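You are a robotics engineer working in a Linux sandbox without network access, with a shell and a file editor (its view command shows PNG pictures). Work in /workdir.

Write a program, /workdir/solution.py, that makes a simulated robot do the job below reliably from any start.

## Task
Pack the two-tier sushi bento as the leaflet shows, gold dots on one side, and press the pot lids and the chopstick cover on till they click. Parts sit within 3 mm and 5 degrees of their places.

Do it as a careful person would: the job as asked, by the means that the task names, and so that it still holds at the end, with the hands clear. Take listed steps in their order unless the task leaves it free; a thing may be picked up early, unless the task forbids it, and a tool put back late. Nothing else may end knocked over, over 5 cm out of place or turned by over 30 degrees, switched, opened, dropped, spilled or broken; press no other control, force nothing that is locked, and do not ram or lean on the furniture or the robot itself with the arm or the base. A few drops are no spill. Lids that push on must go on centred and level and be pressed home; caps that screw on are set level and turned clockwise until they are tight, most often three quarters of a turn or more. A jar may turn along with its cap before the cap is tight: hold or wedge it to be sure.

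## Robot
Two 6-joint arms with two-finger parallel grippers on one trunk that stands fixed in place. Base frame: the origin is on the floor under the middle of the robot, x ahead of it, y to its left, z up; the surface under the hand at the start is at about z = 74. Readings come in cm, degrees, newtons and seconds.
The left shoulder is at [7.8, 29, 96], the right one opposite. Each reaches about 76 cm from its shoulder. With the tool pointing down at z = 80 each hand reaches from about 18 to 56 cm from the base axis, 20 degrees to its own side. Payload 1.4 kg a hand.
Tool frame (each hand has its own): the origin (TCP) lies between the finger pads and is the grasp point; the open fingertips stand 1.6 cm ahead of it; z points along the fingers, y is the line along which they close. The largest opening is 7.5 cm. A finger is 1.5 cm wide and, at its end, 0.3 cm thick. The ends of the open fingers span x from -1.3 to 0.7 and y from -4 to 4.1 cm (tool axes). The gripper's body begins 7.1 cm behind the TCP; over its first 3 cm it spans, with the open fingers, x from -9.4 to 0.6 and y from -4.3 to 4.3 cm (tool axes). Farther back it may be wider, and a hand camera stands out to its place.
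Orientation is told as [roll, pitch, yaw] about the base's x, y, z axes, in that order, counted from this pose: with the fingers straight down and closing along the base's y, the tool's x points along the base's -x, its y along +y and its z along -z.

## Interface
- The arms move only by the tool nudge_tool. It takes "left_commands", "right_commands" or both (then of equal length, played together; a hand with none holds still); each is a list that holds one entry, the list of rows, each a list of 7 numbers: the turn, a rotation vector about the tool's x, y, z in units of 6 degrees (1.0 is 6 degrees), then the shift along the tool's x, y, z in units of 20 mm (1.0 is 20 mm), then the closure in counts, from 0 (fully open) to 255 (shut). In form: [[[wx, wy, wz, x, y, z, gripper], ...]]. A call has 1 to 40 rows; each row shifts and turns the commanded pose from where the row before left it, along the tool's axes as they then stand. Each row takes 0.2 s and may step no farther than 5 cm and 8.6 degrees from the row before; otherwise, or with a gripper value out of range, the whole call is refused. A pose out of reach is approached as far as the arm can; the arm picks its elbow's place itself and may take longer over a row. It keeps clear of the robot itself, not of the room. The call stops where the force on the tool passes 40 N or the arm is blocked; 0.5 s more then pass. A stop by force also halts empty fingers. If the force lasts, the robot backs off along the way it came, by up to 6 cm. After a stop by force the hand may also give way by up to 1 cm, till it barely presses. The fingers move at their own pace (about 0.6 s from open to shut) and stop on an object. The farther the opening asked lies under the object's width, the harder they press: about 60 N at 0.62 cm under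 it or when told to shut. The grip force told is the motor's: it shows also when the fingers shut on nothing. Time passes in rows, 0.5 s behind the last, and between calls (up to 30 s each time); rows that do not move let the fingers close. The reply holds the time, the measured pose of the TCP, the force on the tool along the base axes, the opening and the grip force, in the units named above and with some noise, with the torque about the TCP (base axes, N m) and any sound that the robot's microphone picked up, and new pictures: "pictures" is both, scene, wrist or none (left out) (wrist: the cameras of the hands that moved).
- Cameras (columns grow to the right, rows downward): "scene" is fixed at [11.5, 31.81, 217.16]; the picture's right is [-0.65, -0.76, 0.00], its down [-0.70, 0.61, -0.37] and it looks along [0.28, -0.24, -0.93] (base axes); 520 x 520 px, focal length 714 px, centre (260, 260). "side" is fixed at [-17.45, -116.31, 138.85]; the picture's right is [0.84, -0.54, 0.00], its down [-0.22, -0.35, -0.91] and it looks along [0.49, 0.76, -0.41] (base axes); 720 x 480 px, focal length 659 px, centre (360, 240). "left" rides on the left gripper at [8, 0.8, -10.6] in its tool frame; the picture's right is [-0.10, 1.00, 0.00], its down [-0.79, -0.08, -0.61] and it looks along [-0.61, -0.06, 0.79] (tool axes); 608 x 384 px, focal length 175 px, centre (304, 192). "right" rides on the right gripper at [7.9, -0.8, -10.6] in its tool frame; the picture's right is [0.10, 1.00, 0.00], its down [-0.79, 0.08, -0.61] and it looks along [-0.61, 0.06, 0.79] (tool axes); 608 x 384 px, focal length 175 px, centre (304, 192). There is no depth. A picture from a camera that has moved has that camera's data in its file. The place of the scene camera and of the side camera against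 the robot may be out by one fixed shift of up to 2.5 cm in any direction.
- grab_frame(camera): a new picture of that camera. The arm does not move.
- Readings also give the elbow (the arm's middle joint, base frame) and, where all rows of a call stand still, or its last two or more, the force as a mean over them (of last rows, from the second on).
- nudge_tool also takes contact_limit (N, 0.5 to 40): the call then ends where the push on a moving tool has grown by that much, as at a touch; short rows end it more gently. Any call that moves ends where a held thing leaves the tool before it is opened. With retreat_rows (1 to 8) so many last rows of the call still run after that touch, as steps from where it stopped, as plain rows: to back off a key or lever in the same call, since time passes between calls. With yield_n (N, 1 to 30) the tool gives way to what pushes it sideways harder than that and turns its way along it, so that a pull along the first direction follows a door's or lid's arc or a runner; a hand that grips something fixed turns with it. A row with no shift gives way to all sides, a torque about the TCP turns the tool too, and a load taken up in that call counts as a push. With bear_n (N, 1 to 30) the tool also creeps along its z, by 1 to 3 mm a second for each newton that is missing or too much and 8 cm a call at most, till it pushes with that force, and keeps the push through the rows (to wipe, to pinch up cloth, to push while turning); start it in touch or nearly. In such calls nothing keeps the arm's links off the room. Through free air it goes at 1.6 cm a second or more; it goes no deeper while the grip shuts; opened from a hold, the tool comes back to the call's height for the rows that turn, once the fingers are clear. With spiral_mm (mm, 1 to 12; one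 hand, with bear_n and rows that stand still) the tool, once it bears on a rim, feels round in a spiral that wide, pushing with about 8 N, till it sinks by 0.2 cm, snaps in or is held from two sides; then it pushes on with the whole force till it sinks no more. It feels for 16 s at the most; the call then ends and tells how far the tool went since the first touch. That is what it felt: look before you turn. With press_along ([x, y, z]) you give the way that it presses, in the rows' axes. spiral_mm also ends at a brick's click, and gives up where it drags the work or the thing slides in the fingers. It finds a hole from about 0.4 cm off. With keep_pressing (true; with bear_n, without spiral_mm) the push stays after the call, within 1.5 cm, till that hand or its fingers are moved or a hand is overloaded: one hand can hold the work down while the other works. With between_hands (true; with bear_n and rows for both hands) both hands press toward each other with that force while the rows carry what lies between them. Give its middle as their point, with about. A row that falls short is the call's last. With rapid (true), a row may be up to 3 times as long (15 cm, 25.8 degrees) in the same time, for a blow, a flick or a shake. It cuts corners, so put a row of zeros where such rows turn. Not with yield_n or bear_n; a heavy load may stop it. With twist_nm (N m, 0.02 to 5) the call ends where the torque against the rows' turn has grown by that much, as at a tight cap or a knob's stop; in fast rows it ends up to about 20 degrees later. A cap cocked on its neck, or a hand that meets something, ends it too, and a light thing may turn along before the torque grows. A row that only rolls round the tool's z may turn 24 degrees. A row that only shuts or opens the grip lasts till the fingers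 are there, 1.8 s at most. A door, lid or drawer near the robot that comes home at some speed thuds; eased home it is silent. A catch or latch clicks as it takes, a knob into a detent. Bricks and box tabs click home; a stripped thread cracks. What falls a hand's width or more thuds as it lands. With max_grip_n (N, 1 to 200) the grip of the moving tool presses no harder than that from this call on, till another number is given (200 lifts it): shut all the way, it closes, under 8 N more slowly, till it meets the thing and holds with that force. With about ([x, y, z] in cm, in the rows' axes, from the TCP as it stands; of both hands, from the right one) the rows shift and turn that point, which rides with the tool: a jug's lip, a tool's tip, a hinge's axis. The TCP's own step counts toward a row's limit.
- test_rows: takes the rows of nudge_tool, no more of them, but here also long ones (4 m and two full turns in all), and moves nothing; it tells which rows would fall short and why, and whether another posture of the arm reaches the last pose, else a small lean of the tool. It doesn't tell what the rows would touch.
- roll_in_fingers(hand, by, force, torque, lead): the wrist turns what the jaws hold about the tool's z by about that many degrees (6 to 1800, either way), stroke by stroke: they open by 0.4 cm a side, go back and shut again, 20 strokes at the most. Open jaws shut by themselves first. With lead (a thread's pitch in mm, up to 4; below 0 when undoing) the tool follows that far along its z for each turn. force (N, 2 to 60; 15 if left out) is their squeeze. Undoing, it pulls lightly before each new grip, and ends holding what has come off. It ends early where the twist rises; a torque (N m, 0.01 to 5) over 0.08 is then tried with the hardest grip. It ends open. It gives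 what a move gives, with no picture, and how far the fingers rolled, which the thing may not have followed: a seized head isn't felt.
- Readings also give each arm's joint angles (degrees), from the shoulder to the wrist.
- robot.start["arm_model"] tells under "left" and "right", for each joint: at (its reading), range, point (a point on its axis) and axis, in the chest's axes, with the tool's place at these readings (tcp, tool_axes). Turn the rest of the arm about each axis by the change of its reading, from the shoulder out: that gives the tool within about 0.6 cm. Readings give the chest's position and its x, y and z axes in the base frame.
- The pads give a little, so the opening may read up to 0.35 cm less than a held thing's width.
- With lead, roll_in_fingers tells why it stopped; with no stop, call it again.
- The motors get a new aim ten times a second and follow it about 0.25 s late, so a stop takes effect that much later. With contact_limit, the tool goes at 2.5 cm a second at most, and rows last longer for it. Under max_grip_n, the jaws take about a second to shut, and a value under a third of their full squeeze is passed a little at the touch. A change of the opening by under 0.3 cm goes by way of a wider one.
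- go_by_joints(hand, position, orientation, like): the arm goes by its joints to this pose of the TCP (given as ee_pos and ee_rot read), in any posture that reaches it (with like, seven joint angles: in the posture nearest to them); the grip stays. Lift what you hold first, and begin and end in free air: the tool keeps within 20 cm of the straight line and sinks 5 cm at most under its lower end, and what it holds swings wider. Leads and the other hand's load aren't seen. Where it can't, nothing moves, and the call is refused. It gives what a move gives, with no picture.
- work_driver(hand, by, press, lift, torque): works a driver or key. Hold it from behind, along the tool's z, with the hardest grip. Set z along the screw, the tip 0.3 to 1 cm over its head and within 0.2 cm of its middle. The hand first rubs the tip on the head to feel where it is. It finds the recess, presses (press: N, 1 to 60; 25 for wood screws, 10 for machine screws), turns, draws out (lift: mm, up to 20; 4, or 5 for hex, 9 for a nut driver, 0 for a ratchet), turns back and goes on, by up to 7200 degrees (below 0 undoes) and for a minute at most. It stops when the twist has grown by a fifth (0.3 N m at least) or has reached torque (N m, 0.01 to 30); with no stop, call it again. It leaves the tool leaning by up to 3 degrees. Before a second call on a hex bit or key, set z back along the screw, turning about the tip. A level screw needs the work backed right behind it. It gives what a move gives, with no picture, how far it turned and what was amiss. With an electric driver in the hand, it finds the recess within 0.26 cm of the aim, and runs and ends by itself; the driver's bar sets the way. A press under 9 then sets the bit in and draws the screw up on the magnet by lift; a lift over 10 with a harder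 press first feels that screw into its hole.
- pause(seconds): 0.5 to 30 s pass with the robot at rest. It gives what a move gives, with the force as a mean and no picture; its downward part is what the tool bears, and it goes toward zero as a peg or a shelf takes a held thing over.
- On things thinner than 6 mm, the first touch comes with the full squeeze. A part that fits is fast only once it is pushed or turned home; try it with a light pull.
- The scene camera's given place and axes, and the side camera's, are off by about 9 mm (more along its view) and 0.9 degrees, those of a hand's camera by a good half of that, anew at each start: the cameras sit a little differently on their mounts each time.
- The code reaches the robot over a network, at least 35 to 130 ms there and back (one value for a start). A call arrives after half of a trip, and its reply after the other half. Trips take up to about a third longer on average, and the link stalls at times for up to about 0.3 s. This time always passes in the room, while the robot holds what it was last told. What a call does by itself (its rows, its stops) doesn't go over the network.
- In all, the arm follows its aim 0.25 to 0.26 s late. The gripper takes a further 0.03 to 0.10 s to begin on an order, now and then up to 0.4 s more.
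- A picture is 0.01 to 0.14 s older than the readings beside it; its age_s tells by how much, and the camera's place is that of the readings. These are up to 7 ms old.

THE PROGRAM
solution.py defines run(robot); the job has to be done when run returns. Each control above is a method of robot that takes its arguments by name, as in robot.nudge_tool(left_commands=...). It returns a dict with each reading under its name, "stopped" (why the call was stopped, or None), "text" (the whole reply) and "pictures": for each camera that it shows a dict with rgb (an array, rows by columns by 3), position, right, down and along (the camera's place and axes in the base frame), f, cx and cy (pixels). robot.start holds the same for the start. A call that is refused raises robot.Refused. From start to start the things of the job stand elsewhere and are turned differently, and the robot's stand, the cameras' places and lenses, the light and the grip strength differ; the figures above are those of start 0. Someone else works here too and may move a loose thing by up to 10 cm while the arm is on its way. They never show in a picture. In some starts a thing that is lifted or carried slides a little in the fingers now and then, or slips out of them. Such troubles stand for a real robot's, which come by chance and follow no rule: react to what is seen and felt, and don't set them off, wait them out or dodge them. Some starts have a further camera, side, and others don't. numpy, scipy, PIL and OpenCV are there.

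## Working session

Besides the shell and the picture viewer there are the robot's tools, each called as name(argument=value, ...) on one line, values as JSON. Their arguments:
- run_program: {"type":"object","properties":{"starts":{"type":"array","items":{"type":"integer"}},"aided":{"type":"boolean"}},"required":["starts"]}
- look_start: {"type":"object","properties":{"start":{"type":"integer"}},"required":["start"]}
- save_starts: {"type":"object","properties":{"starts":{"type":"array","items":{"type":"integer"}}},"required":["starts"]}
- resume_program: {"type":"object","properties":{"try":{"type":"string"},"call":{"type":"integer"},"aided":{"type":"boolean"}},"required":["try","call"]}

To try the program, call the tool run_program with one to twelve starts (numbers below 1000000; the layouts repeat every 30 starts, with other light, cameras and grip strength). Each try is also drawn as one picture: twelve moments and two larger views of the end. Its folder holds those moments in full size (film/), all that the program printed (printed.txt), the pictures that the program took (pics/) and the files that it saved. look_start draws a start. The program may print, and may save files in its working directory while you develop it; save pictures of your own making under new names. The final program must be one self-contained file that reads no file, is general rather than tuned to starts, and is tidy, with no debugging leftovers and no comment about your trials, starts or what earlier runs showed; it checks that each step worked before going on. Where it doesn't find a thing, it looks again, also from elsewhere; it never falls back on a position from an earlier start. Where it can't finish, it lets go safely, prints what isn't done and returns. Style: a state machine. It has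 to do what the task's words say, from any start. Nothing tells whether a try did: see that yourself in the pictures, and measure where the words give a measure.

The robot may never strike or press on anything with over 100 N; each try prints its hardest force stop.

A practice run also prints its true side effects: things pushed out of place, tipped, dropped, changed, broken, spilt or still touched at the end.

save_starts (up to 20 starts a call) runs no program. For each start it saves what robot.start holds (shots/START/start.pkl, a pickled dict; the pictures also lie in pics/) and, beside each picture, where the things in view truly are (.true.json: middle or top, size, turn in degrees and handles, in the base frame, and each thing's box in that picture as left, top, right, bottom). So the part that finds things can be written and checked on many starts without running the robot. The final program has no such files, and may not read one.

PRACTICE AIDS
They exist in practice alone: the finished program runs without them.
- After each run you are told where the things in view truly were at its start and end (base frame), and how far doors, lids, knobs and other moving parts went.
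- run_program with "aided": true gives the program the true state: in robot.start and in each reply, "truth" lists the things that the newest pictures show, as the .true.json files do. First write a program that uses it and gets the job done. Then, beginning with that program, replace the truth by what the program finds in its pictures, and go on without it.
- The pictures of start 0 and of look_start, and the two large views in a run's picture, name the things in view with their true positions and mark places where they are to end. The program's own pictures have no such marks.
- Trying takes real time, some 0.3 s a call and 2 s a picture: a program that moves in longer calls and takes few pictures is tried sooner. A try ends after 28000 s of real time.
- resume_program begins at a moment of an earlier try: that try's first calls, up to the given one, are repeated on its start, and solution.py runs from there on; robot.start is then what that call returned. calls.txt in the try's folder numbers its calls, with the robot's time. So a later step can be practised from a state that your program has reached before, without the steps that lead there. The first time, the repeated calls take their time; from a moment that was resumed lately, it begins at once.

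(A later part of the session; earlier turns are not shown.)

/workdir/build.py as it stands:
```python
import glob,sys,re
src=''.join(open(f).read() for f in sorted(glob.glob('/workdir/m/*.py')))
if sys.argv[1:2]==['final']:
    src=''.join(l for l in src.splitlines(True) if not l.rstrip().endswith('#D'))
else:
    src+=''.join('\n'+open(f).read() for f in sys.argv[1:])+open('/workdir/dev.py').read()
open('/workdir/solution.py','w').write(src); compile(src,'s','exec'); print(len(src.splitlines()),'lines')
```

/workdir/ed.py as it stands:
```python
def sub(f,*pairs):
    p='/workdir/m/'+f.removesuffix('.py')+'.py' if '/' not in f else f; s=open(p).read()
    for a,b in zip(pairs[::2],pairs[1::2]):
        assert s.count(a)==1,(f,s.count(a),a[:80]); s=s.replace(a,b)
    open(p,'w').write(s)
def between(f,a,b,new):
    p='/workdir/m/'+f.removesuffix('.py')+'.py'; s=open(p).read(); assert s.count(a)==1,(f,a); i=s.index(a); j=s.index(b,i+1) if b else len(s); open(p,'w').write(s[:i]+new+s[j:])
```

```bash
cd /workdir && cat m/d_world.py m/e_arm.py
```

```text
# ------------------------------------------------------------------------------ the world model

def frame(node):
    return node.world() if node else np.eye(4)


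class Node:
    """Something with an uncertain pose in the frame of its parent."""

    def __init__(self, model, parent, pose, sigma):
        self.model, self.parent, self.pose = model, parent, pose
        self.span = model.add(self, sigma)

    def world(self):
        return frame(self.parent) @ self.pose

    def jacobian(self):
        """The step, in the world's axes, that each unknown of the model gives this node."""
        result = self.parent.jacobian() if self.parent else np.zeros((6, len(self.model.covariance)))
        result[:, self.span] += self.own_jacobian()
        return result

    def own_jacobian(self):
        return adjoint(self.world())

    def correct(self, change):
        self.pose = self.pose @ pose_of(change)

    def put(self, parent, pose, sigma):
        """Forgets what was known, and takes this pose in the world, fixed to this parent."""
        self.parent = parent
        self.pose = inverse(frame(parent)) @ pose
        self.model.forget(self.span, sigma)


class Part(Node):
    def __init__(self, model, kind, pose, sigma):
        super().__init__(model, None, pose, sigma)
        self.kind, self.facing = kind, 0.0
        model.parts.append(self)

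    def __str__(self):
        return self.kind.name

    def base(self):
        """The lowest part of the stack that it belongs to."""
        return self.parent.base() if isinstance(self.parent, Part) else self

    def family(self):
        """The part with all that rides on it."""
        return [self] + [each for part in self.model.parts if part.parent is self for each in part.family()]

    def spin(self, degrees):
        """Turns its own axes about their z."""
        self.pose = self.pose @ turn('z', degrees)
        change, covariance = adjoint(turn('z', -degrees)), self.model.covariance
        covariance[self.span] = change @ covariance[self.span]
        covariance[:, self.span] = covariance[:, self.span] @ change.T

    def align(self, pose):
        """Turns its own axes by whole periods, to be as near as may be to those of a pose."""
        self.spin(yaw_of(inverse(self.world()) @ nearest_turn(self.kind.period, self.world(), pose)))


class Tool(Node):
    """A hand's true pose. Its joints are off by a fixed amount, by sag and by their play, yet the
    fingertips are read nearly right in the middle of the arm's range."""

    OFFSET = [0.1, 1, 1, 3.5, 3, 5]
    SAG = [0.4, 0.4, 0.4, 0.4]
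    PLAY = [0.3, 0.15, 0.15, 0.2, 0.2, 0.3]

    def __init__(self, model, foot):
        stand = Node(model, None, shift(*foot, SHOULDER_HEIGHT), spread(1.5, 0.7, 0.8, 1.2))
        super().__init__(model, stand, np.eye(4), self.OFFSET + self.SAG + self.PLAY)
        self.foot, self.errors = foot, np.zeros(self.span.stop - self.span.start)
        self.reading = self.angles = self.twists = None
        self.read(shift(foot[0] + 35, foot[1], TABLE + 6) @ DOWN)
        model.absorb(self, None, Fit(np.zeros(6), np.diag([10.0] * 3 + [0.0] * 3), 0, 0))

    def mixing(self, q):
        """How the errors add up at the joints."""
        forearm, hand = np.sin(np.cumsum(q[1:4])[1:] * DEG)
        levers = [np.sin(q[1] * DEG) + forearm - 1.4, 2 * (forearm - 0.9), 2 * hand, 2 * np.sin(q[4] * DEG)]
        return np.c_[np.eye(6), np.eye(6)[:, 1:5] * levers, np.eye(6)]

    def read(self, pose):
        """Takes a new reading; the joints that have moved lie anywhere in their play again."""
        angles = backward(self.foot, pose)
        travel = np.full(6, 99.0) if self.angles is None else np.abs(angles - self.angles)
        kept = np.exp(-travel / 1.0 - travel.max() / 10)
        self.errors[-6:] *= kept
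        self.model.fade(slice(self.span.stop - 6, self.span.stop), kept, self.PLAY)
        self.reading, self.angles = pose, angles
        self.correct(0.0)

    def correct(self, change):
        self.errors += change
        true, twists = forward((0, 0), self.angles + self.mixing(self.angles) @ self.errors)
        lower = shift(z=-SHOULDER_HEIGHT)
        self.pose = lower @ true @ inverse(forward(self.foot, self.angles)[0]) @ self.reading
        self.twists = adjoint(lower) @ twists @ self.mixing(self.angles) * DEG

    def own_jacobian(self):
        return adjoint(self.parent.world()) @ self.twists

    def angles_for(self, poses):
        """About what the joints read with the tool truly at these poses."""
        return backward((0, 0), shift(z=SHOULDER_HEIGHT) @ inverse(self.parent.world()) @ poses) - self.errors[:6]

    def reading_for(self, pose):
        angles = self.angles_for(pose)
        return forward(self.foot, angles - self.mixing(angles)[:, 6:] @ self.errors[6:])[0]

    def pose_at(self, angles):
        true = forward((0, 0), angles + self.mixing(angles) @ self.errors)[0]
        return self.parent.world() @ shift(z=-SHOULDER_HEIGHT) @ true


class Model:
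    """All nodes with their joint covariance: a Kalman filter over poses."""

    def __init__(self):
        self.nodes, self.parts = [], []
        self.covariance = np.zeros((0, 0))

    def add(self, node, sigma):
        span = slice(len(self.covariance), len(self.covariance) + len(sigma))
        self.covariance = np.pad(self.covariance, (0, len(sigma)))
        self.nodes.append(node)
        self.forget(span, sigma)
        return span

    def fade(self, span, kept, sigma):
        self.covariance[span] *= kept[:, None]
        self.covariance[:, span] *= kept
        self.covariance[span, span] += np.diag((1 - kept ** 2) * np.square(sigma))

    def forget(self, span, sigma):
        self.fade(span, np.zeros(len(sigma)), sigma)

    def hand_over(self, node, parent):
        """Fixes a node to another parent, keeping what is known of its pose."""
        pose, jacobian, _ = self.relation(node, parent)
        self.covariance[node.span] = jacobian @ self.covariance
        self.covariance[:, node.span] = self.covariance @ jacobian.T
        node.parent, node.pose = parent, pose

    def loosen(self, node, sigma):
        self.covariance[node.span, node.span] += np.diag(np.square(sigma))

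    def relation(self, node, other):
        """The node's pose in the other's frame, its jacobian in the node's axes and its covariance."""
        pose = node.world()
        jacobian = adjoint(inverse(pose)) @ (node.jacobian() - (other.jacobian() if other else 0))
        return inverse(frame(other)) @ pose, jacobian, jacobian @ self.covariance @ jacobian.T + 1e-9 * np.eye(6)

    def absorb(self, node, other, fit):
        """Corrects all nodes by a fit of this node in the other's frame."""
        relative, jacobian, prior = self.relation(node, other)
        gain = self.covariance @ jacobian.T @ np.linalg.inv(prior)
        target = relative @ pose_of(fit.step)
        for _ in range(2):
            change = gain @ step_of(inverse(node.world()) @ frame(other) @ target)
            for each in self.nodes:
                if change[each.span].any():
                    each.correct(change[each.span])
        self.covariance -= gain @ (prior - np.linalg.inv(np.linalg.inv(prior) + fit.information)) @ gain.T
        self.covariance = (self.covariance + self.covariance.T) / 2

    def visible(self, part, eye, points, poses=None):
        """Which points of a part's outline can be told from the eye: no part is in front of them,
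        and no large one of the same colours behind. poses holds parts that are taken to lie elsewhere."""
        free = np.ones(len(points), bool)
        middle, rays = points.mean(0), (points - eye) / norm(points - eye)[:, None]
        size, sight = norm(points - middle).max(), (middle - eye) / norm(middle - eye)
        for other in self.parts:
            pose = poses[other] if poses and other in poses else other.world()
            if other is part or norm(np.cross(pose[:3, 3] - eye, sight)) > size + other.kind.radius + other.kind.height:
                continue
            alike = (part.kind.large and other.kind.large and other.parent is None and other.family() == [other]
                     and other.kind.patches[0].colours == part.kind.patches[0].colours)
            local = place(inverse(pose), np.vstack([eye, points + rays * (30 if alike else -0.4)]))
            for block in other.kind.blocks:
                free &= ~block.hides(local[0], local[1:], 0.12)
        return free

    def fit(self, view, camera, part, members, start, reaches):
        """Fits the outlines of some parts that move as one with this part."""
        relative, _, prior = self.relation(part, camera)
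        view.pose = camera.world()
        inner = {each: inverse(part.world()) @ each.world() for each in members + part.family()}

        def contours(pose):
            poses = {each: view.pose @ pose @ inner[each] for each in inner}
            for member in members:
                for outline in member.kind.outlines:
                    points, along = outline_points(view, outline, pose @ inner[member])
                    if len(points) > 2:
                        free = self.visible(member, view.pose[:3, 3], place(poses[member], points), poses)
                        if free.any():
                            yield outline, place(inner[member], points[free]), along[free] @ inner[member][:3, :3].T

        return fit_outlines(view, contours, relative, prior, start, reaches)

    def lay_flat(self, part, host, seat):
        """Takes it as known that a part rests level at the height of this seat."""
        step = step_of(inverse(part.world()) @ nearest_turn(0, frame(host) @ seat, part.world()))
        information = np.diag([0, 0, 0.03 ** -2, (0.5 * DEG) ** -2, (0.5 * DEG) ** -2, 0])
        prior = self.relation(part, host)[2]
        step = np.linalg.solve(np.linalg.inv(prior) + information, information @ step)
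        self.absorb(part, host, Fit(step, information, 0, 0))


# ------------------------------------------------------------------------------------ the hands

def finger_edges(width):
    """Points on the edges of both fingers in the tool's frame, and the way along them."""
    points, along = [], []
    for side in (-1, 1):
        for line, sense in ((FINGER_BACK, -side), (FINGER_FACE, side)):
            line = (line + [0, width / 2, 0]) * [1, side, 1]
            for a, b in zip(line, line[1:]):
                count = max(3, int(norm(b - a) / 0.15))
                points += [a + (b - a) * (k + 0.5) / count for k in range(count)]
                along += [(b - a) * sense] * count
    return np.array(points), np.array(along)


def hide_gripper(view, tool, width):
    """Marks the gripper in a hand camera's view; tool is the tool's pose in the camera's frame."""
    mirror = -np.sign(inverse(tool)[1, 3])
    for side in (-1, 1):
        finger = np.vstack([FINGER_BACK, FINGER_FACE, [[0.6, 2.6, -7], [-7, 0.4, -5.5], [-7, 2.6, -7]]])
        for piece in ([0, 1, 3, 4, 5], [1, 2, 5, 6, 7, 8, 9]):
            view.cover(place(tool, (finger[piece] + [0, width / 2, 0]) * [1, side, 1]), 2)
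    view.cover(place(tool, np.array([[0.7, mirror * (y - width / 2), z] for y in (-2.6, 3.6) for z in (-5.6, -8)])), 2)
    view.cover(place(tool, np.array([[0.7, y, z] for y in (-4.6, 4.6) for z in (-6.9, -13)])), 2)


def fit_fingers(model, pictures, gain, camera, width):
    """Finds a hand camera's mount from the fingers, which stay sharp in the mean of its pictures."""
    view = View(dict(pictures[0], rgb=np.mean([picture['rgb'] for picture in pictures], 0)), gain, camera.world())
    light = np.log(cv2.GaussianBlur(view.rgb.mean(2), (0, 0), 1.2) + 15)
    view.maps['finger',] = np.clip((cv2.dilate(light, np.ones((9, 9), np.uint8)) - light) * 5, 0, 1)
    relative, _, prior = model.relation(camera.parent, camera)
    points, along = finger_edges(width)
    seen = place(relative, points[::3])
    normals = np.cross(seen, along[::3] @ relative[:3, :3].T)[:, :2]
    normals *= 3 / norm(normals)[:, None]
    shifts = np.mgrid[-1.2:1.21:0.12, -1.2:1.21:0.12, -2.2:2.21:0.2].reshape(3, -1).T
    pixels = view.pixels(seen + shifts[:, None])
    contrast = np.clip(sample(light, pixels + normals) - sample(light, pixels - normals), -0.3, 0.3).mean(1)
    start = np.r_[shifts[contrast.argmax()] @ relative[:3, :3], 0, 0, 0]
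    fit = fit_outlines(view, lambda pose: [(Outline(None, ('finger',)), points, along)], relative, prior, start, (4, 3, 2, 2))
    if fit.share > 0.5:
        model.absorb(camera.parent, camera, fit)
    return fit.share > 0.5


# ------------------------------------------------------------------------------------- the arms

# Joint angles at which an arm is out of the overhead camera's view, and out of the other arm's way.
ASIDE = np.array([-85, -20, 105, 85, 0, 0])
REST = {'right': ASIDE, 'left': np.array([0, -25, 65, 80, 0, 0])}


class Trouble(Exception):
    """Something did not go as planned."""


def camera_pose(picture):
    pose = shift(*picture['position'])
    pose[:3, :3] = Rotation.from_matrix(np.array([picture[axis] for axis in ('right', 'down', 'along')]).T).as_matrix()
    return pose


def miss(pose, goal):
    """How far a pose is from a goal: sideways, upward and in degrees."""
    offset = pose[:3, 3] - goal[:3, 3]
    return norm(offset[:2]), offset[2], norm(step_of(inverse(goal) @ pose)[3:]) / DEG


class Arm:
    """One arm with its hand and camera. Poses are true ones, as far as the model knows them; aim is
    the commanded pose, which the soft joints trail: by sag in free air, and by their friction."""

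    def __init__(self, robot, model, side):
        self.robot, self.side = robot, side
        self.foot = (6.0, 30.0 if side == 'left' else -30.0)
        self.tool = Tool(model, self.foot)
        self.take(robot.start)
        self.aim, self.opening = self.tool.reading, WIDEST
        mount = inverse(self.aim) @ camera_pose(robot.start['pictures'][side])
        self.camera = Node(model, self.tool, mount, spread(0.3, 0.6, 0.5, 0.5))
        self.gain, self.held, self.clicks, self.aim_known = None, None, 0, True
        self.sag, self.friction = np.zeros(6), np.zeros(6)

    def take(self, reply):
        pose = shift(*reply[self.side + '_ee_pos'])
        pose[:3, :3] = Rotation.from_euler('xyz', reply[self.side + '_ee_rot'], degrees=True).as_matrix()
        self.tool.read(pose @ DOWN)
        self.reply, self.width = reply, reply[self.side + '_width']

    def pose(self):
        return self.tool.world()

    def bearing(self, point):
        return math.degrees(math.atan2(point[1] - self.foot[1], point[0] - self.foot[0]))

    def reach(self):
        """How far out the tool is, as a share of the usual. The farther, the more the arm gives and trails."""
        return max(math.dist(self.tool.reading[:2, 3], self.foot) / 48, 1)

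    def trailing(self):
        return JOINT_FRICTION * [1, self.reach(), 1, 1, 1, 1]

    def play(self, aims, hold=1, **options):
        """Commands these poses in turn, and holds the last for some rows. Tells why it stopped, if it did."""
        way, closure = [self.aim], float(np.clip(255 * (1 - self.opening / WIDEST), 0, 255))
        for aim in aims:
            step = step_of(inverse(way[-1]) @ aim)
            count = math.ceil(max(norm(step[:3]) / 4.5, norm(step[3:]) / (8 * DEG), 1))
            way += [way[-1] @ pose_of(step * (k + 1) / count) for k in range(count)]
        way += [way[-1]] * hold
        for change in np.diff(backward(self.foot, np.array(way)), axis=0):
            self.friction = np.clip(self.friction + change, -self.trailing(), self.trailing())
        steps = [step_of(inverse(a) @ b) for a, b in zip(way, way[1:])]
        rows = [[*map(float, step[3:] / (6 * DEG)), *map(float, step[:3] / 2), closure] for step in steps]
        for first in range(0, len(rows), 40):
            self.take(self.robot.nudge_tool(**{self.side + '_commands': [rows[first:first + 40]]}, **options))
            self.clicks += sum(str(self.reply.get('heard')).count(sound) for sound in ('snap', 'click'))
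            stopped = self.reply['stopped'] or next((key for key in self.reply if 'out of reach' in key), None)
            self.aim = self.tool.reading if stopped else way[min(first + 40, len(rows))]
            if stopped:
                self.aim_known = False
                return stopped
        return None

    def move(self, aims, hold=1, **options):
        stopped = self.play(aims, hold, **options)
        if stopped:
            raise Trouble(f'the {self.side} arm stopped: {stopped}')

    def is_free(self):
        """Notes that the hand touches nothing, so that its sag is known."""
        self.sag = backward(self.foot, self.aim) - self.tool.angles - self.friction

    def held_off(self):
        """How far the tool is held off the pose that it would take in free air: sideways and upward,
        as it would be by the same force at the usual reach."""
        free = forward(self.foot, backward(self.foot, self.aim) - self.sag - self.friction)[0]
        return np.array(miss(self.tool.reading, free)[:2]) / self.reach() ** 2

    def ease(self):
        """Takes the aim back, so that the arm no longer pushes."""
        step = step_of(inverse(self.aim) @ forward(self.foot, np.clip(self.tool.angles + self.sag, JOINT_LOW, JOINT_HIGH))[0])
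        count = math.ceil(norm(step[:3]) + 1)
        self.move([self.aim @ pose_of(step * (k + 1) / count) for k in range(count)])
        self.friction = np.zeros(6)

    def swing(self, waypoints):
        """Goes through free air by way of these joint angles."""
        aims = [self.aim]
        for q in waypoints:
            start = backward(self.foot, aims[-1])
            poses = [forward(self.foot, between)[0] for between in np.linspace(start, q, 7)]
            steps = np.array([step_of(inverse(a) @ b) for a, b in zip(poses, poses[1:])])
            count = math.ceil(6 * max(norm(steps[:, :3]).max() / 3, norm(steps[:, 3:]).max() / (7 * DEG)) + 1e-6)
            aims += [forward(self.foot, between)[0] for between in [*np.linspace(start, q, count + 1)[1:], q]]
        self.move(aims[1:], 2)
        log('  swing', self.side, len(aims), self.tool.angles, 'lead', self.aim[:3, 3] - self.tool.reading[:3, 3])  #D
        if not self.aim_known:
            self.aim, self.aim_known = self.tool.reading, True
        aside, above, _ = miss(self.tool.reading, self.aim)
        limit = (3 if self.held and self.held.kind.large else 2) * self.reach()
        if aside > limit or not -0.2 - limit < above < 2 or any('leant on' in key for key in self.reply):
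            self.ease()
            if norm(miss(self.tool.reading, self.aim)[:2]) > 2:
                self.aim = self.tool.reading
            raise Trouble(f'the {self.side} hand is held back')
        self.is_free()

    def line(self, pose, pace):
        """The aims that take the tool straight to a pose, with the aim as far ahead as it is now;
        joints that turn back first have their friction taken up."""
        end = self.tool.reading_for(pose) @ inverse(self.tool.reading) @ self.aim
        step = step_of(inverse(self.aim) @ end)
        if norm(step[3:]) > 25 * DEG:
            raise Trouble(f'the {self.side} hand would have to turn close to things')
        count = math.ceil(max(norm(step[:3]) / pace, norm(step[3:]) / (4 * DEG)) + 1e-6)
        angles = backward(self.foot, np.array([self.aim @ pose_of(step * (k + 1) / count) for k in range(count)]))
        change = angles[-1] - backward(self.foot, self.aim)
        angles += (np.abs(change) > 0.25) * (self.trailing() * np.sign(change) - self.friction)
        return [forward(self.foot, q)[0] for q in np.clip(angles, JOINT_LOW, JOINT_HIGH)]

    def slide(self, pose, pace=1.0):
        self.move(self.line(pose, pace))

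    def settle(self, pose, sideways=0.05, upward=0.1):
        """Corrects the aim till the tool is at the pose, as near as friction allows. Tells whether its way was free."""
        for _ in range(7):
            aside, above, turned = miss(self.pose(), pose)
            log('    settle', step_of(inverse(pose) @ self.pose()) * [1, 1, 1, 57, 57, 57], self.aim[:3, 3] - self.tool.reading[:3, 3])  #D
            if aside < sideways and abs(above) < upward and turned < 8 * sideways:
                break
            self.slide(pose)
            if norm(self.held_off()) > 1.2:
                log('    settle held back', self.aim[:3, 3] - self.tool.reading[:3, 3])  #D
                self.ease()
                return False
        return True

    def rise(self, height):
        """Goes straight up by this much."""
        start = self.pose()
        for goal in (0.8, height, height):
            if miss(self.pose(), start)[1] < goal - 0.4:
                self.slide(shift(z=goal) @ start, 0.5)
                log('    rise', (self.pose() - start)[:3, 3])  #D

    def descend(self, pose, height, stride=0.6):
        """Goes down over a pose till it is that high above it, or meets something. Tells whether it got there."""
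        above, forces = miss(self.pose(), pose)[1], [self.reply[self.side + '_force'][2]]
        for _ in range(10 + 2 * abs(int((above - height) / stride))):
            if above < height + 0.15:
                return True
            goal = max(above - stride, height)
            self.slide(shift(z=goal) @ pose, 0.4)
            before, above, (aside, held) = above, miss(self.pose(), pose)[1], self.held_off()
            forces.append(self.reply[self.side + '_force'][2])
            log('    descend %.2f aside %.2f held %.2f %.2f' % (above, miss(self.pose(), pose)[0], aside, held), self.reply[self.side + '_force'])  #D
            if max(aside, held) > 1.4 or (before - above < stride / 2 and held > 0.7 and forces[-1] > np.median(forces[:-1]) + 2.5):
                break
            if above < goal + 0.05 and math.hypot(aside, held) < 0.4:
                self.is_free()
        self.ease()
        return False

    def loaded(self, pose, point, force):
        """The aim at which the tool, reading this pose, pushes with a force at one of its points."""
        angles = backward(self.foot, pose)
        torques = forward(self.foot, angles)[1].T @ np.r_[force, np.cross(place(pose, point[None])[0], force)]
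        return forward(self.foot, angles + self.sag + torques / JOINT_STIFFNESS)[0]

    def push(self, point, force, travel):
        """Pushes straight down at a point of the tool, harder and harder, till something clicks, the force
        is reached or the tool has gone that far; then eases off."""
        clicks, start = self.clicks, self.pose()
        for load in np.arange(4, force + 1, 3):
            aim = self.loaded(self.tool.reading, point, -load * UP)
            self.move([self.aim @ pose_of(step_of(inverse(self.aim) @ aim) / 2), aim])
            log('    push', load, (self.pose() - start)[:3, 3], self.reply[self.side + '_force'], self.reply[self.side + '_moment'], self.clicks)  #D
            if self.clicks > clicks or miss(self.pose(), start)[1] < -travel or miss(self.pose(), start)[0] > 0.8:
                break
        self.ease()

    def stroke(self, pose, force):
        """Draws the fingertips to a pose, as they press on something."""
        start, end = self.tool.reading, self.tool.reading_for(pose)
        step, way = step_of(inverse(start) @ end), (end - start)[:3, 3]
        self.move([self.loaded(start @ pose_of(step * share), FINGERTIP * UP, force * (0.25 * way / norm(way) * (share > 0) - UP))
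                   for share in np.linspace(0, 1, 2 + int(norm(way) / 0.4))])

    def open(self, opening):
        self.opening = min(opening, WIDEST)
        self.move([], 3)

    def shut(self, squeeze):
        self.opening = 0.0
        self.move([], 6, max_grip_n=squeeze)

    def picture(self):
        self.move([], 1, pictures='wrist')
        return self.reply['pictures'][self.side]

    def view(self, picture):
        view = View(picture, self.gain, self.camera.world())
        hide_gripper(view, inverse(self.camera.pose), self.width)
        return view
```

```bash
cd /workdir && cat m/f_sight.py m/c_vision.py
```

```text
# ------------------------------------------------------------------------- keeping track by sight

def rest_spread(kind):
    """How well the pose of a part is known that was found lying about; food may lie on a mat or on its edge."""
    if kind in FOOD:
        return spread(0.5, 0.3, 4 if kind is ROLL else 8, 8)
    if kind in (DIVIDER, CHOPSTICK):
        return spread(0.5, 0.1, 1.5, 4) * [1, 1, 1, 3 if kind is DIVIDER else 1, 1, 1]
    return spread(0.5, 0.03, 0.2, 4)


def rest_height(kind):
    return TABLE + {DIVIDER: 0.4, CHOPSTICK: 1.2}.get(kind, 0.3 if kind in FOOD else 0.0)


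def measure(model, view, camera, part, members=None):
    """Fits the outlines of a part, or of some that move with it, and tells how surprising the result is."""
    relative, _, prior = model.relation(part, camera)
    doubt = math.sqrt(np.trace(prior[:3, :3]) / 2)
    blur = doubt * view.focal / norm(relative[:3, 3])
    starts, view.pose, pose = [np.zeros(6)], camera.world(), part.world()
    if blur > 4 and lean_of(pose) < 25:
        turned = min(3 * math.sqrt(prior[5, 5]) / DEG, part.kind.period / 2)
        yaws = yaw_of(pose) + np.linspace(-turned, turned, 1 + 2 * int(turned * part.kind.radius / 40))
        rivals = [other for other in model.parts if other.kind is part.kind and other is not part]
        reach = min([3 * doubt] + [norm(other.world()[:2, 3] - pose[:2, 3]) / 2 for other in rivals])
        hit = search([view], part.kind, pose[2, 3], pose[:2, 3] - reach, pose[:2, 3] + reach,
                     yaws if len(yaws) > 1 else [yaw_of(pose)])[0]
        if hit.score > 0.25:
            found = upright(hit.x, hit.y, pose[2, 3], hit.yaw) @ turn('z', -yaw_of(pose)) @ shift(*-pose[:3, 3]) @ pose
            starts.append(step_of(inverse(pose) @ found))
    if doubt > 1 and isinstance(part.parent, Tool):
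        starts += [step_of(inverse(pose) @ shift(z=-slip) @ pose) for slip in (0.7, 1.4)]
    if part.kind is DIVIDER and prior[0, 0] > 0.1:
        starts += [np.r_[along, np.zeros(5)] for along in (-1.2, -0.6, 0.6, 1.2)]
    fits = [model.fit(view, camera, part, members or [part], start, (9, 6, 4, 3, 2) if blur > 2 else (5, 3, 2))
            for start in starts]
    fit = max(fits, key=lambda fit: fit.share * math.sqrt(fit.seen))
    surprise = fit.step @ np.linalg.solve(prior, fit.step)
    log('    match', part, fit.seen, '%.2f' % fit.share, 'chi %.0f' % surprise, 'blur %.1f' % blur, fit.step * [1, 1, 1, 57, 57, 57])  #D
    return fit, surprise


def match(model, view, camera, part, least=0.5, most=25, members=None):
    """Corrects the model by a part's outlines in a view, if at least this share of them is found, with at
    most this surprise. Tells whether that is so, or gives None if too little of them is in sight."""
    fit, surprise = measure(model, view, camera, part, members)
    if fit.seen < 15:
        return None
    if fit.share < least or surprise > most:
        return False
    model.absorb(part, camera, fit)
    read_mark(model, view, camera, part)
    return True


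def follow(model, view, camera, part, sizes=(0.4, 1.5, 4.0), least=0.6):
    """Finds a part again that has been pushed, with all that rides on it, or has slid in the fingers."""
    held, members = isinstance(part.parent, Tool), part.family()
    top = max(members, key=lambda each: (each.kind.large, each.world()[2, 3])) if part.kind.large else part
    for size in sizes:
        covariance = model.covariance.copy()
        lean = (0, 2) if part.kind.large and not held else (4 if part.kind is ROLL else 15, 15)
        lean = min(10 * size, lean[part.parent is not None])
        model.loosen(part, spread(size, size if held else 0.3 if lean else 0, lean, 25 * size / part.kind.radius))
        if match(model, view, camera, top, least + 0.03 * size, members=members):
            return True
        model.covariance = covariance
    return False


def track(model, view, camera, part):
    """Like match, but allows that the part, or the stack that it belongs to, has moved."""
    result = match(model, view, camera, part)
    if result is False and part.base() is not part and follow(model, view, camera, part.base()):
        result = match(model, view, camera, part)
    return follow(model, view, camera, part) if result is False else result


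def track_held(model, view, camera, part):
    """Like track, for a part in the camera's own hand: the same sight again tells nothing new."""
    covariance = model.covariance.copy()
    model.loosen(part, spread(0.03, 0.1, 1.0, 0.6))
    fit, surprise = measure(model, view, camera, part)
    relative = inverse(camera.world()) @ part.world()
    before, after = (place(pose, part.kind.body.corners) for pose in (relative, relative @ pose_of(fit.step)))
    moved = np.median(norm(view.pixels(after) - view.pixels(before)))
    found = fit.seen >= 15 and fit.share > 0.5 and surprise < 25
    if found and moved > 0.5:
        model.absorb(part, camera, fit)
    else:
        model.covariance = covariance
    if found:
        read_mark(model, view, camera, part)
        return True
    return None if fit.seen < 15 else follow(model, view, camera, part, (0.4, 1.5))


def notice(model, view, camera, part):
    """Uses a part that happens to be in sight, but only where its outlines are plain."""
    fit, surprise = measure(model, view, camera, part)
    if fit.seen >= 15 and fit.share > 0.75:
        if surprise < 10:
            model.absorb(part, camera, fit)
            read_mark(model, view, camera, part)
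        else:
            follow(model, view, camera, part, (0.4,), 0.75)


def read_mark(model, view, camera, part):
    """Gathers evidence on which way round a part lies, and turns it in the model if need be."""
    view.pose = camera.world()
    if part.kind.mark:
        part.facing += mark_shown(model, view, part, 0) - mark_shown(model, view, part, 180)
    elif part.kind is CHOPSTICK:
        part.facing += read_ends(model, view, camera, part)
    if part.facing < 0:
        part.spin(180)
        part.facing *= -1


def mark_shown(model, view, part, angle):
    """From 1 if the mark shows where the part, so turned, would have it, to -1 if it does not; 0 if that is not in sight."""
    mark, pose = part.kind.mark, part.world() @ turn('z', angle)
    points = place(pose, mark.points)
    sight, pixels = view.pose[:3, 3] - points.mean(0), view.project(points)[None]
    sharp = sight @ pose[:3, :3] @ mark.facing / norm(sight) ** 2 * view.focal > 3
    if sharp and sample(view.clear, pixels).min() > 0.99 and model.visible(part, view.pose[:3, 3], points).all():
        return np.clip(sample(view.shows(mark.colours), pixels).mean() * 3 - 1, -1, 1)
    return 0.0


def read_ends(model, view, camera, part):
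    """Finds the ends of a chopstick from its width along its line. Tells how sure it is that the tip
    is where the model has it: from 1 to -1."""
    along, across, shifts = np.arange(-130, 131) / 10, np.arange(-17, 18) / 20, np.arange(-35, 36) / 10
    points = place(part.world(), np.stack(np.broadcast_arrays(along[:, None], across, 0.45), -1))
    pixels = view.project(points)
    seen = (sample(view.clear, pixels).min(1) > 0.99) & model.visible(part, view.pose[:3, 3], points[:, 17] + 0.15 * UP)
    seen &= norm(pixels[:, -1] - pixels[:, 0]) > 10
    light = np.exp(cv2.blur(sample(view.yellowness(), pixels), (1, 3)))
    ground = np.where(across < 0, light[:, :5].mean(1, keepdims=True), light[:, -5:].mean(1, keepdims=True))
    peak = light[:, 14:21].max(1, keepdims=True)
    ridge = (peak > 1.12 * ground).all(1)
    seen &= ridge | (peak < 1.12 * ground).all(1)
    body = ridge & seen & (np.abs(along) < 6)
    if body.sum() < 20:
        return 0.0
    width = ridge * np.clip((light - ground) / np.maximum(peak - ground, 1), 0, 1)[:, 5:-5].sum(1)
    shapes = np.interp(np.array([1, -1])[:, None, None] * (along - shifts[:, None]), (-8.5, 5.6, 8.5), (1, 1, 0.5), 0, 0)
    costs = np.minimum(np.abs(width / np.median(width[body]) - shapes), 0.5) @ seen / 10
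    sense, best = np.unravel_index(costs.argmin(), costs.shape)
    log('    ends', sense, shifts[best], '%.2f %.2f %.2f/%.2f' % (*costs.min(1), costs[:, np.abs(shifts - shifts[best]) > 0.55].min(), seen.sum() / 110))  #D
    if costs[:, np.abs(shifts - shifts[best]) > 0.55].min() < costs.min() + 0.15 or costs.min() > seen.sum() / 110:
        return 0.0
    if abs(shifts[best]) > 0.25:
        model.loosen(part, np.r_[2 * abs(shifts[best]), np.zeros(5)])
        model.absorb(part, camera, Fit(np.r_[shifts[best], np.zeros(5)], np.diag([25.0, 0, 0, 0, 0, 0]), 0, 0))
    return np.clip((costs[1].min() - costs[0].min()) * 3, -1, 1)


# -------------------------------------------------------------------------------------- colours

# For each colour, in a picture balanced to white paper and to the table's brightness: the mean and
# the spread of log brightness, of log red over green and of log green over blue, and how common it is.
COLOURS = {
    'table': (4.65, 0.22, 0.23, 0.35, 0.05, 0.06, 30),
    'sheen': (4.88, 0.12, 0.10, 0.13, 0.04, 0.05, 3),
    'black': (3.60, 0.02, -0.01, 0.45, 0.05, 0.05, 5),
    'glare': (4.50, 0.0, -0.01, 0.35, 0.035, 0.035, 1),
    'red': (4.70, 0.98, 0.12, 0.35, 0.20, 0.09, 4),
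    'chilli': (4.80, 1.10, 0.32, 0.30, 0.10, 0.05, 1.5),
    'pink': (5.00, 0.52, 0.03, 0.25, 0.16, 0.05, 0.5),
    'green': (4.35, -0.27, 0.78, 0.35, 0.09, 0.17, 1),
    'nori': (3.78, -0.01, 0.18, 0.30, 0.08, 0.09, 0.5),
    'rice': (5.18, 0.10, 0.23, 0.16, 0.045, 0.06, 1),
    'cream': (5.25, 0.02, 0.11, 0.20, 0.04, 0.04, 1),
    'white': (5.22, 0.0, 0.0, 0.24, 0.025, 0.025, 5),
    'gold': (4.85, 0.27, 0.92, 0.35, 0.09, 0.22, 0.5),
    'bamboo': (5.15, 0.19, 0.33, 0.20, 0.045, 0.07, 1),
    'carrot': (5.28, 0.50, 0.70, 0.17, 0.12, 0.20, 0.3),
    'avocado': (5.13, -0.21, 0.72, 0.16, 0.08, 0.22, 0.3),
    'cabbage': (5.15, 0.95, -0.66, 0.18, 0.30, 0.24, 0.3),
}
TABLE_LEVEL, SHADES = 85.0, 64


def tones(rgb):
    logs = np.log(rgb + 10.0)
    return np.stack([logs.max(-1), logs[..., 0] - logs[..., 1], logs[..., 1] - logs[..., 2]], -1)


def colour_tables():
    """For each cell of a grid over the square roots of r, g and b: how likely each colour is, and how
    well the cell fits each colour if that may lie in shade."""
    levels = ((np.arange(SHADES) + 0.5) * 18 / SHADES) ** 2
    grid = tones(np.stack(np.meshgrid(levels, levels, levels, indexing='ij'), -1).reshape(-1, 3))
    odds, fits = {}, {}
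    for name, (*mean, light, red, blue, share) in COLOURS.items():
        sigma = np.array([light, red, blue])
        odds[name] = share / sigma.prod() * (1 + (((grid - mean) / sigma) ** 2).sum(1) / 8) ** -5.5
        shade = np.clip(grid[:, :1] - mean[0], -1.1, 0)
        shaded = tones(np.maximum(np.exp(mean[0] - np.array([0, mean[1], mean[1] + mean[2]])
                                         - max(0, -mean[1], -mean[1] - mean[2])) - 10, 0) * np.exp(1.1 * shade))
        fits[name] = np.exp(-(((grid - shaded) / (sigma + [0, 0.03, 0.03])) ** 2).sum(1) / 6).astype(np.float32)
    total = sum(odds.values()) + 0.5
    return {name: (value / total).astype(np.float32) for name, value in odds.items()}, fits


COLOUR_ODDS, COLOUR_FITS = colour_tables()


def colour_gain(pictures):
    """The gains that make a camera show white things grey and the table at its usual brightness."""
    pixels = np.vstack([cv2.blur(picture['rgb'], (3, 3))[::3, ::3].reshape(-1, 3) for picture in pictures])
    pixels = pixels[pixels.max(1) < 245].astype(np.float32)
    cast, bins = np.log((pixels[:, :2] + 1) / (pixels[:, 1:] + 1)), np.arange(-0.12, 0.2, 0.005)
    counts = np.histogram2d(*cast.T, bins, weights=pixels[:, 1] ** 4)[0]
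    red, blue = bins[list(np.unravel_index(cv2.GaussianBlur(counts, (0, 0), 2).argmax(), counts.shape))] + 0.0025
    gain = np.exp([-red, 0, blue])
    table = np.abs(tones(pixels * gain)[:, 1:] - COLOURS['table'][1:3]).max(1) < 0.06
    return (gain * TABLE_LEVEL / np.median(pixels[table & (pixels[:, 1] > 30), 1])).astype(np.float32)


def balanced(rgb, gain):
    """The picture with these gains; a channel that is overexposed is at least as bright as the others."""
    result = rgb.astype(np.float32) * gain
    return np.where(rgb > 248, result.max(2, keepdims=True), result)


def sample(image, pixels, outside=0.0):
    pixels = np.clip(pixels, -1000, 5000).astype(np.float32)
    return cv2.remap(image, pixels[..., 0], pixels[..., 1], cv2.INTER_LINEAR, borderValue=outside)


class View:
    """A picture. pose is where its camera was; clear is 1 where the gripper is not in the way."""

    def __init__(self, picture, gain, pose):
        self.paint(cv2.GaussianBlur(balanced(picture['rgb'], gain), (0, 0), 0.5))
        self.focal = picture['f']
        self.centre = np.array([picture['cx'], picture['cy']]) - 0.5
        self.pose = pose
        self.clear = np.zeros(self.rgb.shape[:2], np.float32)
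        self.clear[2:-2, 2:-2] = 1

    def paint(self, rgb):
        shade = np.minimum(np.sqrt(rgb) * (SHADES / 18), SHADES - 1).astype(np.int32)
        self.rgb, self.maps = rgb, {}
        self.cell = (shade[..., 0] * SHADES + shade[..., 1]) * SHADES + shade[..., 2]

    def evened(self):
        """The view with more light where the table shows dim."""
        view, rgb = copy.copy(self), self.rgb[::4, ::4]
        level = rgb[..., 1] / TABLE_LEVEL
        table = np.float32((np.abs(tones(rgb)[..., 1:] - COLOURS['table'][1:3]).max(2) < 0.08) & (level < 1.3))
        weight, total = (cv2.GaussianBlur(image, (0, 0), 6) + 0.05 for image in (table, table * level))
        view.paint(self.rgb * cv2.resize(np.clip(weight / total, 1, 1.6), self.clear.shape[::-1])[..., None])
        return view

    def shows(self, colours):
        """How likely each pixel is to have one of the colours."""
        if colours not in self.maps:
            self.maps[colours] = sum(COLOUR_ODDS[name][self.cell] for name in colours)
            if colours == WOOD:
                self.maps[colours] *= self.stands_out()
        return self.maps[colours]

    def may_show(self, colours):
        """Like shows, but also for the colours in shade."""
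        if ('shaded', colours) not in self.maps:
            fits = [0.6 * COLOUR_FITS[name][self.cell] for name in colours if name in COLOUR_FITS]
            self.maps['shaded', colours] = np.max(fits + [self.shows(colours)], 0)
        return self.maps['shaded', colours]

    def yellowness(self):
        return np.log(np.clip(self.rgb @ np.float32([0.5, 1, -0.5]), 0, None) + 10)

    def stands_out(self):
        """How much yellower and lighter than its surroundings a narrow thing is at each pixel."""
        window = np.ones((27, 27) if self.focal < 400 else (11, 11), np.uint8)
        return np.clip(cv2.morphologyEx(self.yellowness(), cv2.MORPH_TOPHAT, window) * 5 - 0.5, 0, 1)

    def pixels(self, points):
        """The pixels of points given in the camera's frame."""
        return points[..., :2] / np.maximum(points[..., 2:], 1e-3) * self.focal + self.centre

    def project(self, points):
        return self.pixels(place(inverse(self.pose), points))

    def without(self, parts):
        """The view with these parts hidden."""
        view = copy.copy(self)
        view.clear = self.clear.copy()
        for part in parts:
            view.hide(place(part.world(), part.kind.body.corners), 4 if part.kind is LEAFLET else 0)
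        return view

    def hide(self, points, grow):
        """Marks the hull of these points as hidden, as far as it lies before the camera."""
        points = place(inverse(self.pose), points)
        if points[:, 2].max() > 2:
            self.cover(np.c_[points[:, :2], np.maximum(points[:, 2], 1)], grow)

    def cover(self, points, grow):
        """Marks the hull of these points, given in the camera's frame, as hidden."""
        hull = cv2.convexHull(np.clip(self.pixels(points), -3000, 3000).round().astype(np.int32))
        cv2.fillConvexPoly(self.clear, hull, 0)
        cv2.polylines(self.clear, [hull], True, 0, 2 * grow + 1)


# ------------------------------------------------------------------------------ fitting outlines

Fit = namedtuple('Fit', 'step information seen share')
EDGE_NOISE = 0.6


def outline_points(view, outline, relative):
    """Points along a silhouette, a few pixels apart, and for each the way along it, outside on its right."""
    eye = inverse(relative)[:3, 3]
    edges = outline.solid.silhouette(eye)
    height = edges[:, :, 2].mean(1)
    sight = eye - outline.solid.centre
    faces = outline.facing is None or sight @ outline.facing > 0.2 * norm(sight)
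    edges = edges[(height >= outline.low) & (height <= outline.high) & faces]
    start, along = edges[:, 0], edges[:, 1] - edges[:, 0]
    across = np.cross(start - eye, along)
    spans = norm(across) / (norm(start - eye) * norm(start + along - eye)) * view.focal
    marks = np.r_[0, np.cumsum(spans)]
    at = np.arange(1.0, marks[-1], max(2.5, marks[-1] / 160))
    k = np.searchsorted(marks, at) - 1
    side = np.sign(((start - outline.solid.centre) * across).sum(1))
    return start[k] + along[k] * ((at - marks[k]) / spans[k])[:, None], along[k] * side[k, None]


def find_edges(view, colours, pixels, normals, reach):
    """Along each normal, how far off the colours end, and how sure that is. With no colours, any edge will do."""
    offsets = np.arange(-reach - 2.5, reach + 2.6, 0.5)
    lines = pixels[:, None] + normals[:, None] * offsets[:, None]
    rgb = sample(view.rgb, lines)
    change = rgb[:, 7:-3] - rgb[:, 3:-7]
    if colours in (BLACK, RED):
        change -= 0.75 * change.mean(2, keepdims=True)
    slope, offsets = norm(change), offsets[5:-5]
    peak = slope >= cv2.dilate(slope, np.ones((1, 3), np.uint8))
    sure = peak * slope / (slope + 10)
    if colours:
        inside, outside = (cv2.blur(sample(image, lines), (3, 1)) for image in (view.may_show(colours), view.shows(colours)))
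        sure *= np.clip(1.5 * inside[:, 1:-9], 0, 1) * (1 - 0.8 * outside[:, 9:-1])
    sure *= cv2.erode(sample(view.clear, lines), np.ones((1, 7), np.uint8))[:, 5:-5] > 0.99
    best = (sure * np.exp(-0.5 * (offsets / reach) ** 2)).argmax(1)
    rows = np.arange(len(best))
    weight = np.clip(slope - 0.6 * slope[rows, best, None], 0, None) + 1e-6
    weight *= np.abs(offsets - offsets[best, None]) <= 1.5
    return (weight * offsets).sum(1) / weight.sum(1), np.clip(3 * sure[rows, best] - 0.3, 0, 1)


def pixel_jacobian(view, relative, points, normals):
    """How far each point moves along its normal for a step of the part in its own axes."""
    seen = place(relative, points)
    gradient = np.c_[normals, -(normals * seen[:, :2]).sum(1) / seen[:, 2]] * view.focal / seen[:, 2:]
    gradient = gradient @ relative[:3, :3]
    return np.c_[gradient, np.cross(points, gradient)]


def fit_outlines(view, contours, relative, prior, start, reaches):
    """Moves a part, from relative @ pose_of(start) in the camera's frame, till its outlines lie on the
    picture's edges. contours(pose) gives each visible outline with its points and directions;
    prior is the covariance of the step. The edges of one outline may share a small bias."""
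    step, stiffness = start, np.linalg.inv(prior)
    for reach in reaches:
        pose, found = relative @ pose_of(step), []
        for outline, points, along in contours(pose):
            pixels = view.pixels(place(pose, points))
            keep = (place(pose, points)[:, 2] > 2) & (sample(view.clear, pixels[None])[0] > 0.99)
            if keep.sum() < 3:
                continue
            points, pixels = points[keep], pixels[keep]
            normals = np.cross(place(pose, points), along[keep] @ pose[:3, :3].T)[:, :2]
            normals /= norm(normals)[:, None]
            offset, sure = find_edges(view, outline.colours, pixels, normals, reach)
            angle = np.arctan2(normals[:, 1], normals[:, 0])[:, None]
            bias = np.c_[np.cos(angle * [0, 1, 2]), np.sin(angle * [1, 2])] * outline.bias
            found.append((points, normals, pixels + normals * offset[:, None], sure, bias))
        if not found:
            return Fit(step, np.zeros((6, 6)), 0, 0.0)
        for scale in (reach / 2, reach / 3, reach / 4):
            pose = relative @ pose_of(step)
            information, pull, hits = np.zeros((6, 6)), np.zeros(6), []
            for points, normals, targets, sure, bias in found:
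                miss = ((targets - view.pixels(place(pose, points))) * normals).sum(1)
                weight = sure / (1 + (miss / max(scale, 0.7)) ** 2) ** 2 / EDGE_NOISE ** 2
                columns = np.c_[pixel_jacobian(view, pose, points, normals), miss]
                shared = (bias.T * weight) @ columns
                sums = (columns.T * weight) @ columns - shared.T @ np.linalg.solve(
                    (bias.T * weight) @ bias + np.eye(5), shared)
                information += sums[:6, :6]
                pull += sums[:6, 6]
                hits.append(sure * (np.abs(miss) < 1 + bias[0, 0]))
            step = step_of(pose_of(step) @ pose_of(np.linalg.solve(information + stiffness, pull - stiffness @ step)))
    hits = np.concatenate(hits)
    return Fit(step, information, len(hits), hits.mean())


# ------------------------------------------------------------------------------ searching the table

Hit = namedtuple('Hit', 'score x y yaw')


def ground_map(views, colours, heights, xs, ys):
    """For a grid over the table, how much each cell shows the colours at all these heights, and
    whether it was seen; the views count the more the finer they are."""
    total, weights = 0.0, 1e-9
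    for view in views:
        member, weight = 1.0, 1.0
        for z in heights:
            origin = place(inverse(view.pose), np.array([[0, 0, z]]))[0].astype(np.float32)
            axes = view.pose[:3, :3].astype(np.float32)
            points = origin + xs[None, :, None] * axes[0] + ys[:, None, None] * axes[1]
            pixels = view.pixels(points)
            member = np.minimum(member, sample(view.shows(colours), pixels))
            weight = np.minimum(weight, sample(view.clear, pixels))
        weight = weight * view.focal ** 2 * (view.pose[2, 3] - z) / norm(points) ** 3
        total, weights = total + member * weight, weights + weight
    seen = np.minimum(weights / 8, 1)
    return (total / weights * seen).astype(np.float32), seen.astype(np.float32)


def stencil(patch, yaw, cell, half):
    """A patch, turned, as a filter on the grid."""
    mask = np.zeros((2 * half + 1, 2 * half + 1), np.uint8).repeat(4, 0).repeat(4, 1)
    for polygon, value in ((patch.area, 255), (patch.hole, 0)):
        if polygon is not None:
            corners = (polygon @ turn('z', yaw)[:2, :2].T / cell + half) * 4 + 1.5
            cv2.fillPoly(mask, [(corners * 16).round().astype(np.int32)], value, shift=4)
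    mask = cv2.resize(mask.astype(np.float32), None, fx=0.25, fy=0.25, interpolation=cv2.INTER_AREA)
    return mask / mask.sum()


def search(views, kind, floor, low, high, yaws=None, count=1):
    """The best places for a part that stands at this height with its middle between low and high."""
    views = [view.evened() if kind in MAKI.values() else view for view in views]
    size = max(norm(patch.area).max() for patch in kind.patches)
    cell = 0.45 if size > 10 else 0.22
    half = math.ceil(size / cell) + 1
    xs, ys = (np.arange(a - half * cell, b + (half + 1) * cell, cell, np.float32) for a, b in zip(low, high))
    maps = [ground_map(views, patch.colours, [floor + z for z in patch.heights], xs, ys) for patch in kind.patches]
    if yaws is None:
        yaws = np.arange(0, kind.period or 1, 50 / size)
    best, best_yaw = 0.0, 0.0
    for yaw in yaws:
        score = 1.0
        for patch, (member, seen) in zip(kind.patches, maps):
            mask = stencil(patch, yaw, cell, half)
            member, seen = (cv2.matchTemplate(image, mask, cv2.TM_CCORR) for image in (member, seen))
            agreement = (member if patch.wanted else seen - member) + patch.credit * np.maximum(0.6 - seen, 0)
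            score = score * agreement / np.maximum(seen, 0.6)
        best, best_yaw = np.maximum(score, best), np.where(score > best, yaw, best_yaw)
    hits = []
    for _ in range(count):
        row, column = np.unravel_index(best.argmax(), best.shape)
        hits.append(Hit(float(best[row, column]), float(xs[column + half]), float(ys[row + half]), best_yaw[row, column]))
        taken = rounded(kind.plan, 1.0) @ turn('z', hits[-1].yaw)[:2, :2].T / cell + (column, row)
        cv2.fillPoly(best, [taken.round().astype(np.int32)], 0)
    return hits
```

```bash
cd /workdir && python - <<'E'
from ed import sub
sub('h_task', "        if height > 0.45:\n", "        if height > 0.9:\n")
E
python build.py && python -c "import solution"
```

```text
2565 lines
```

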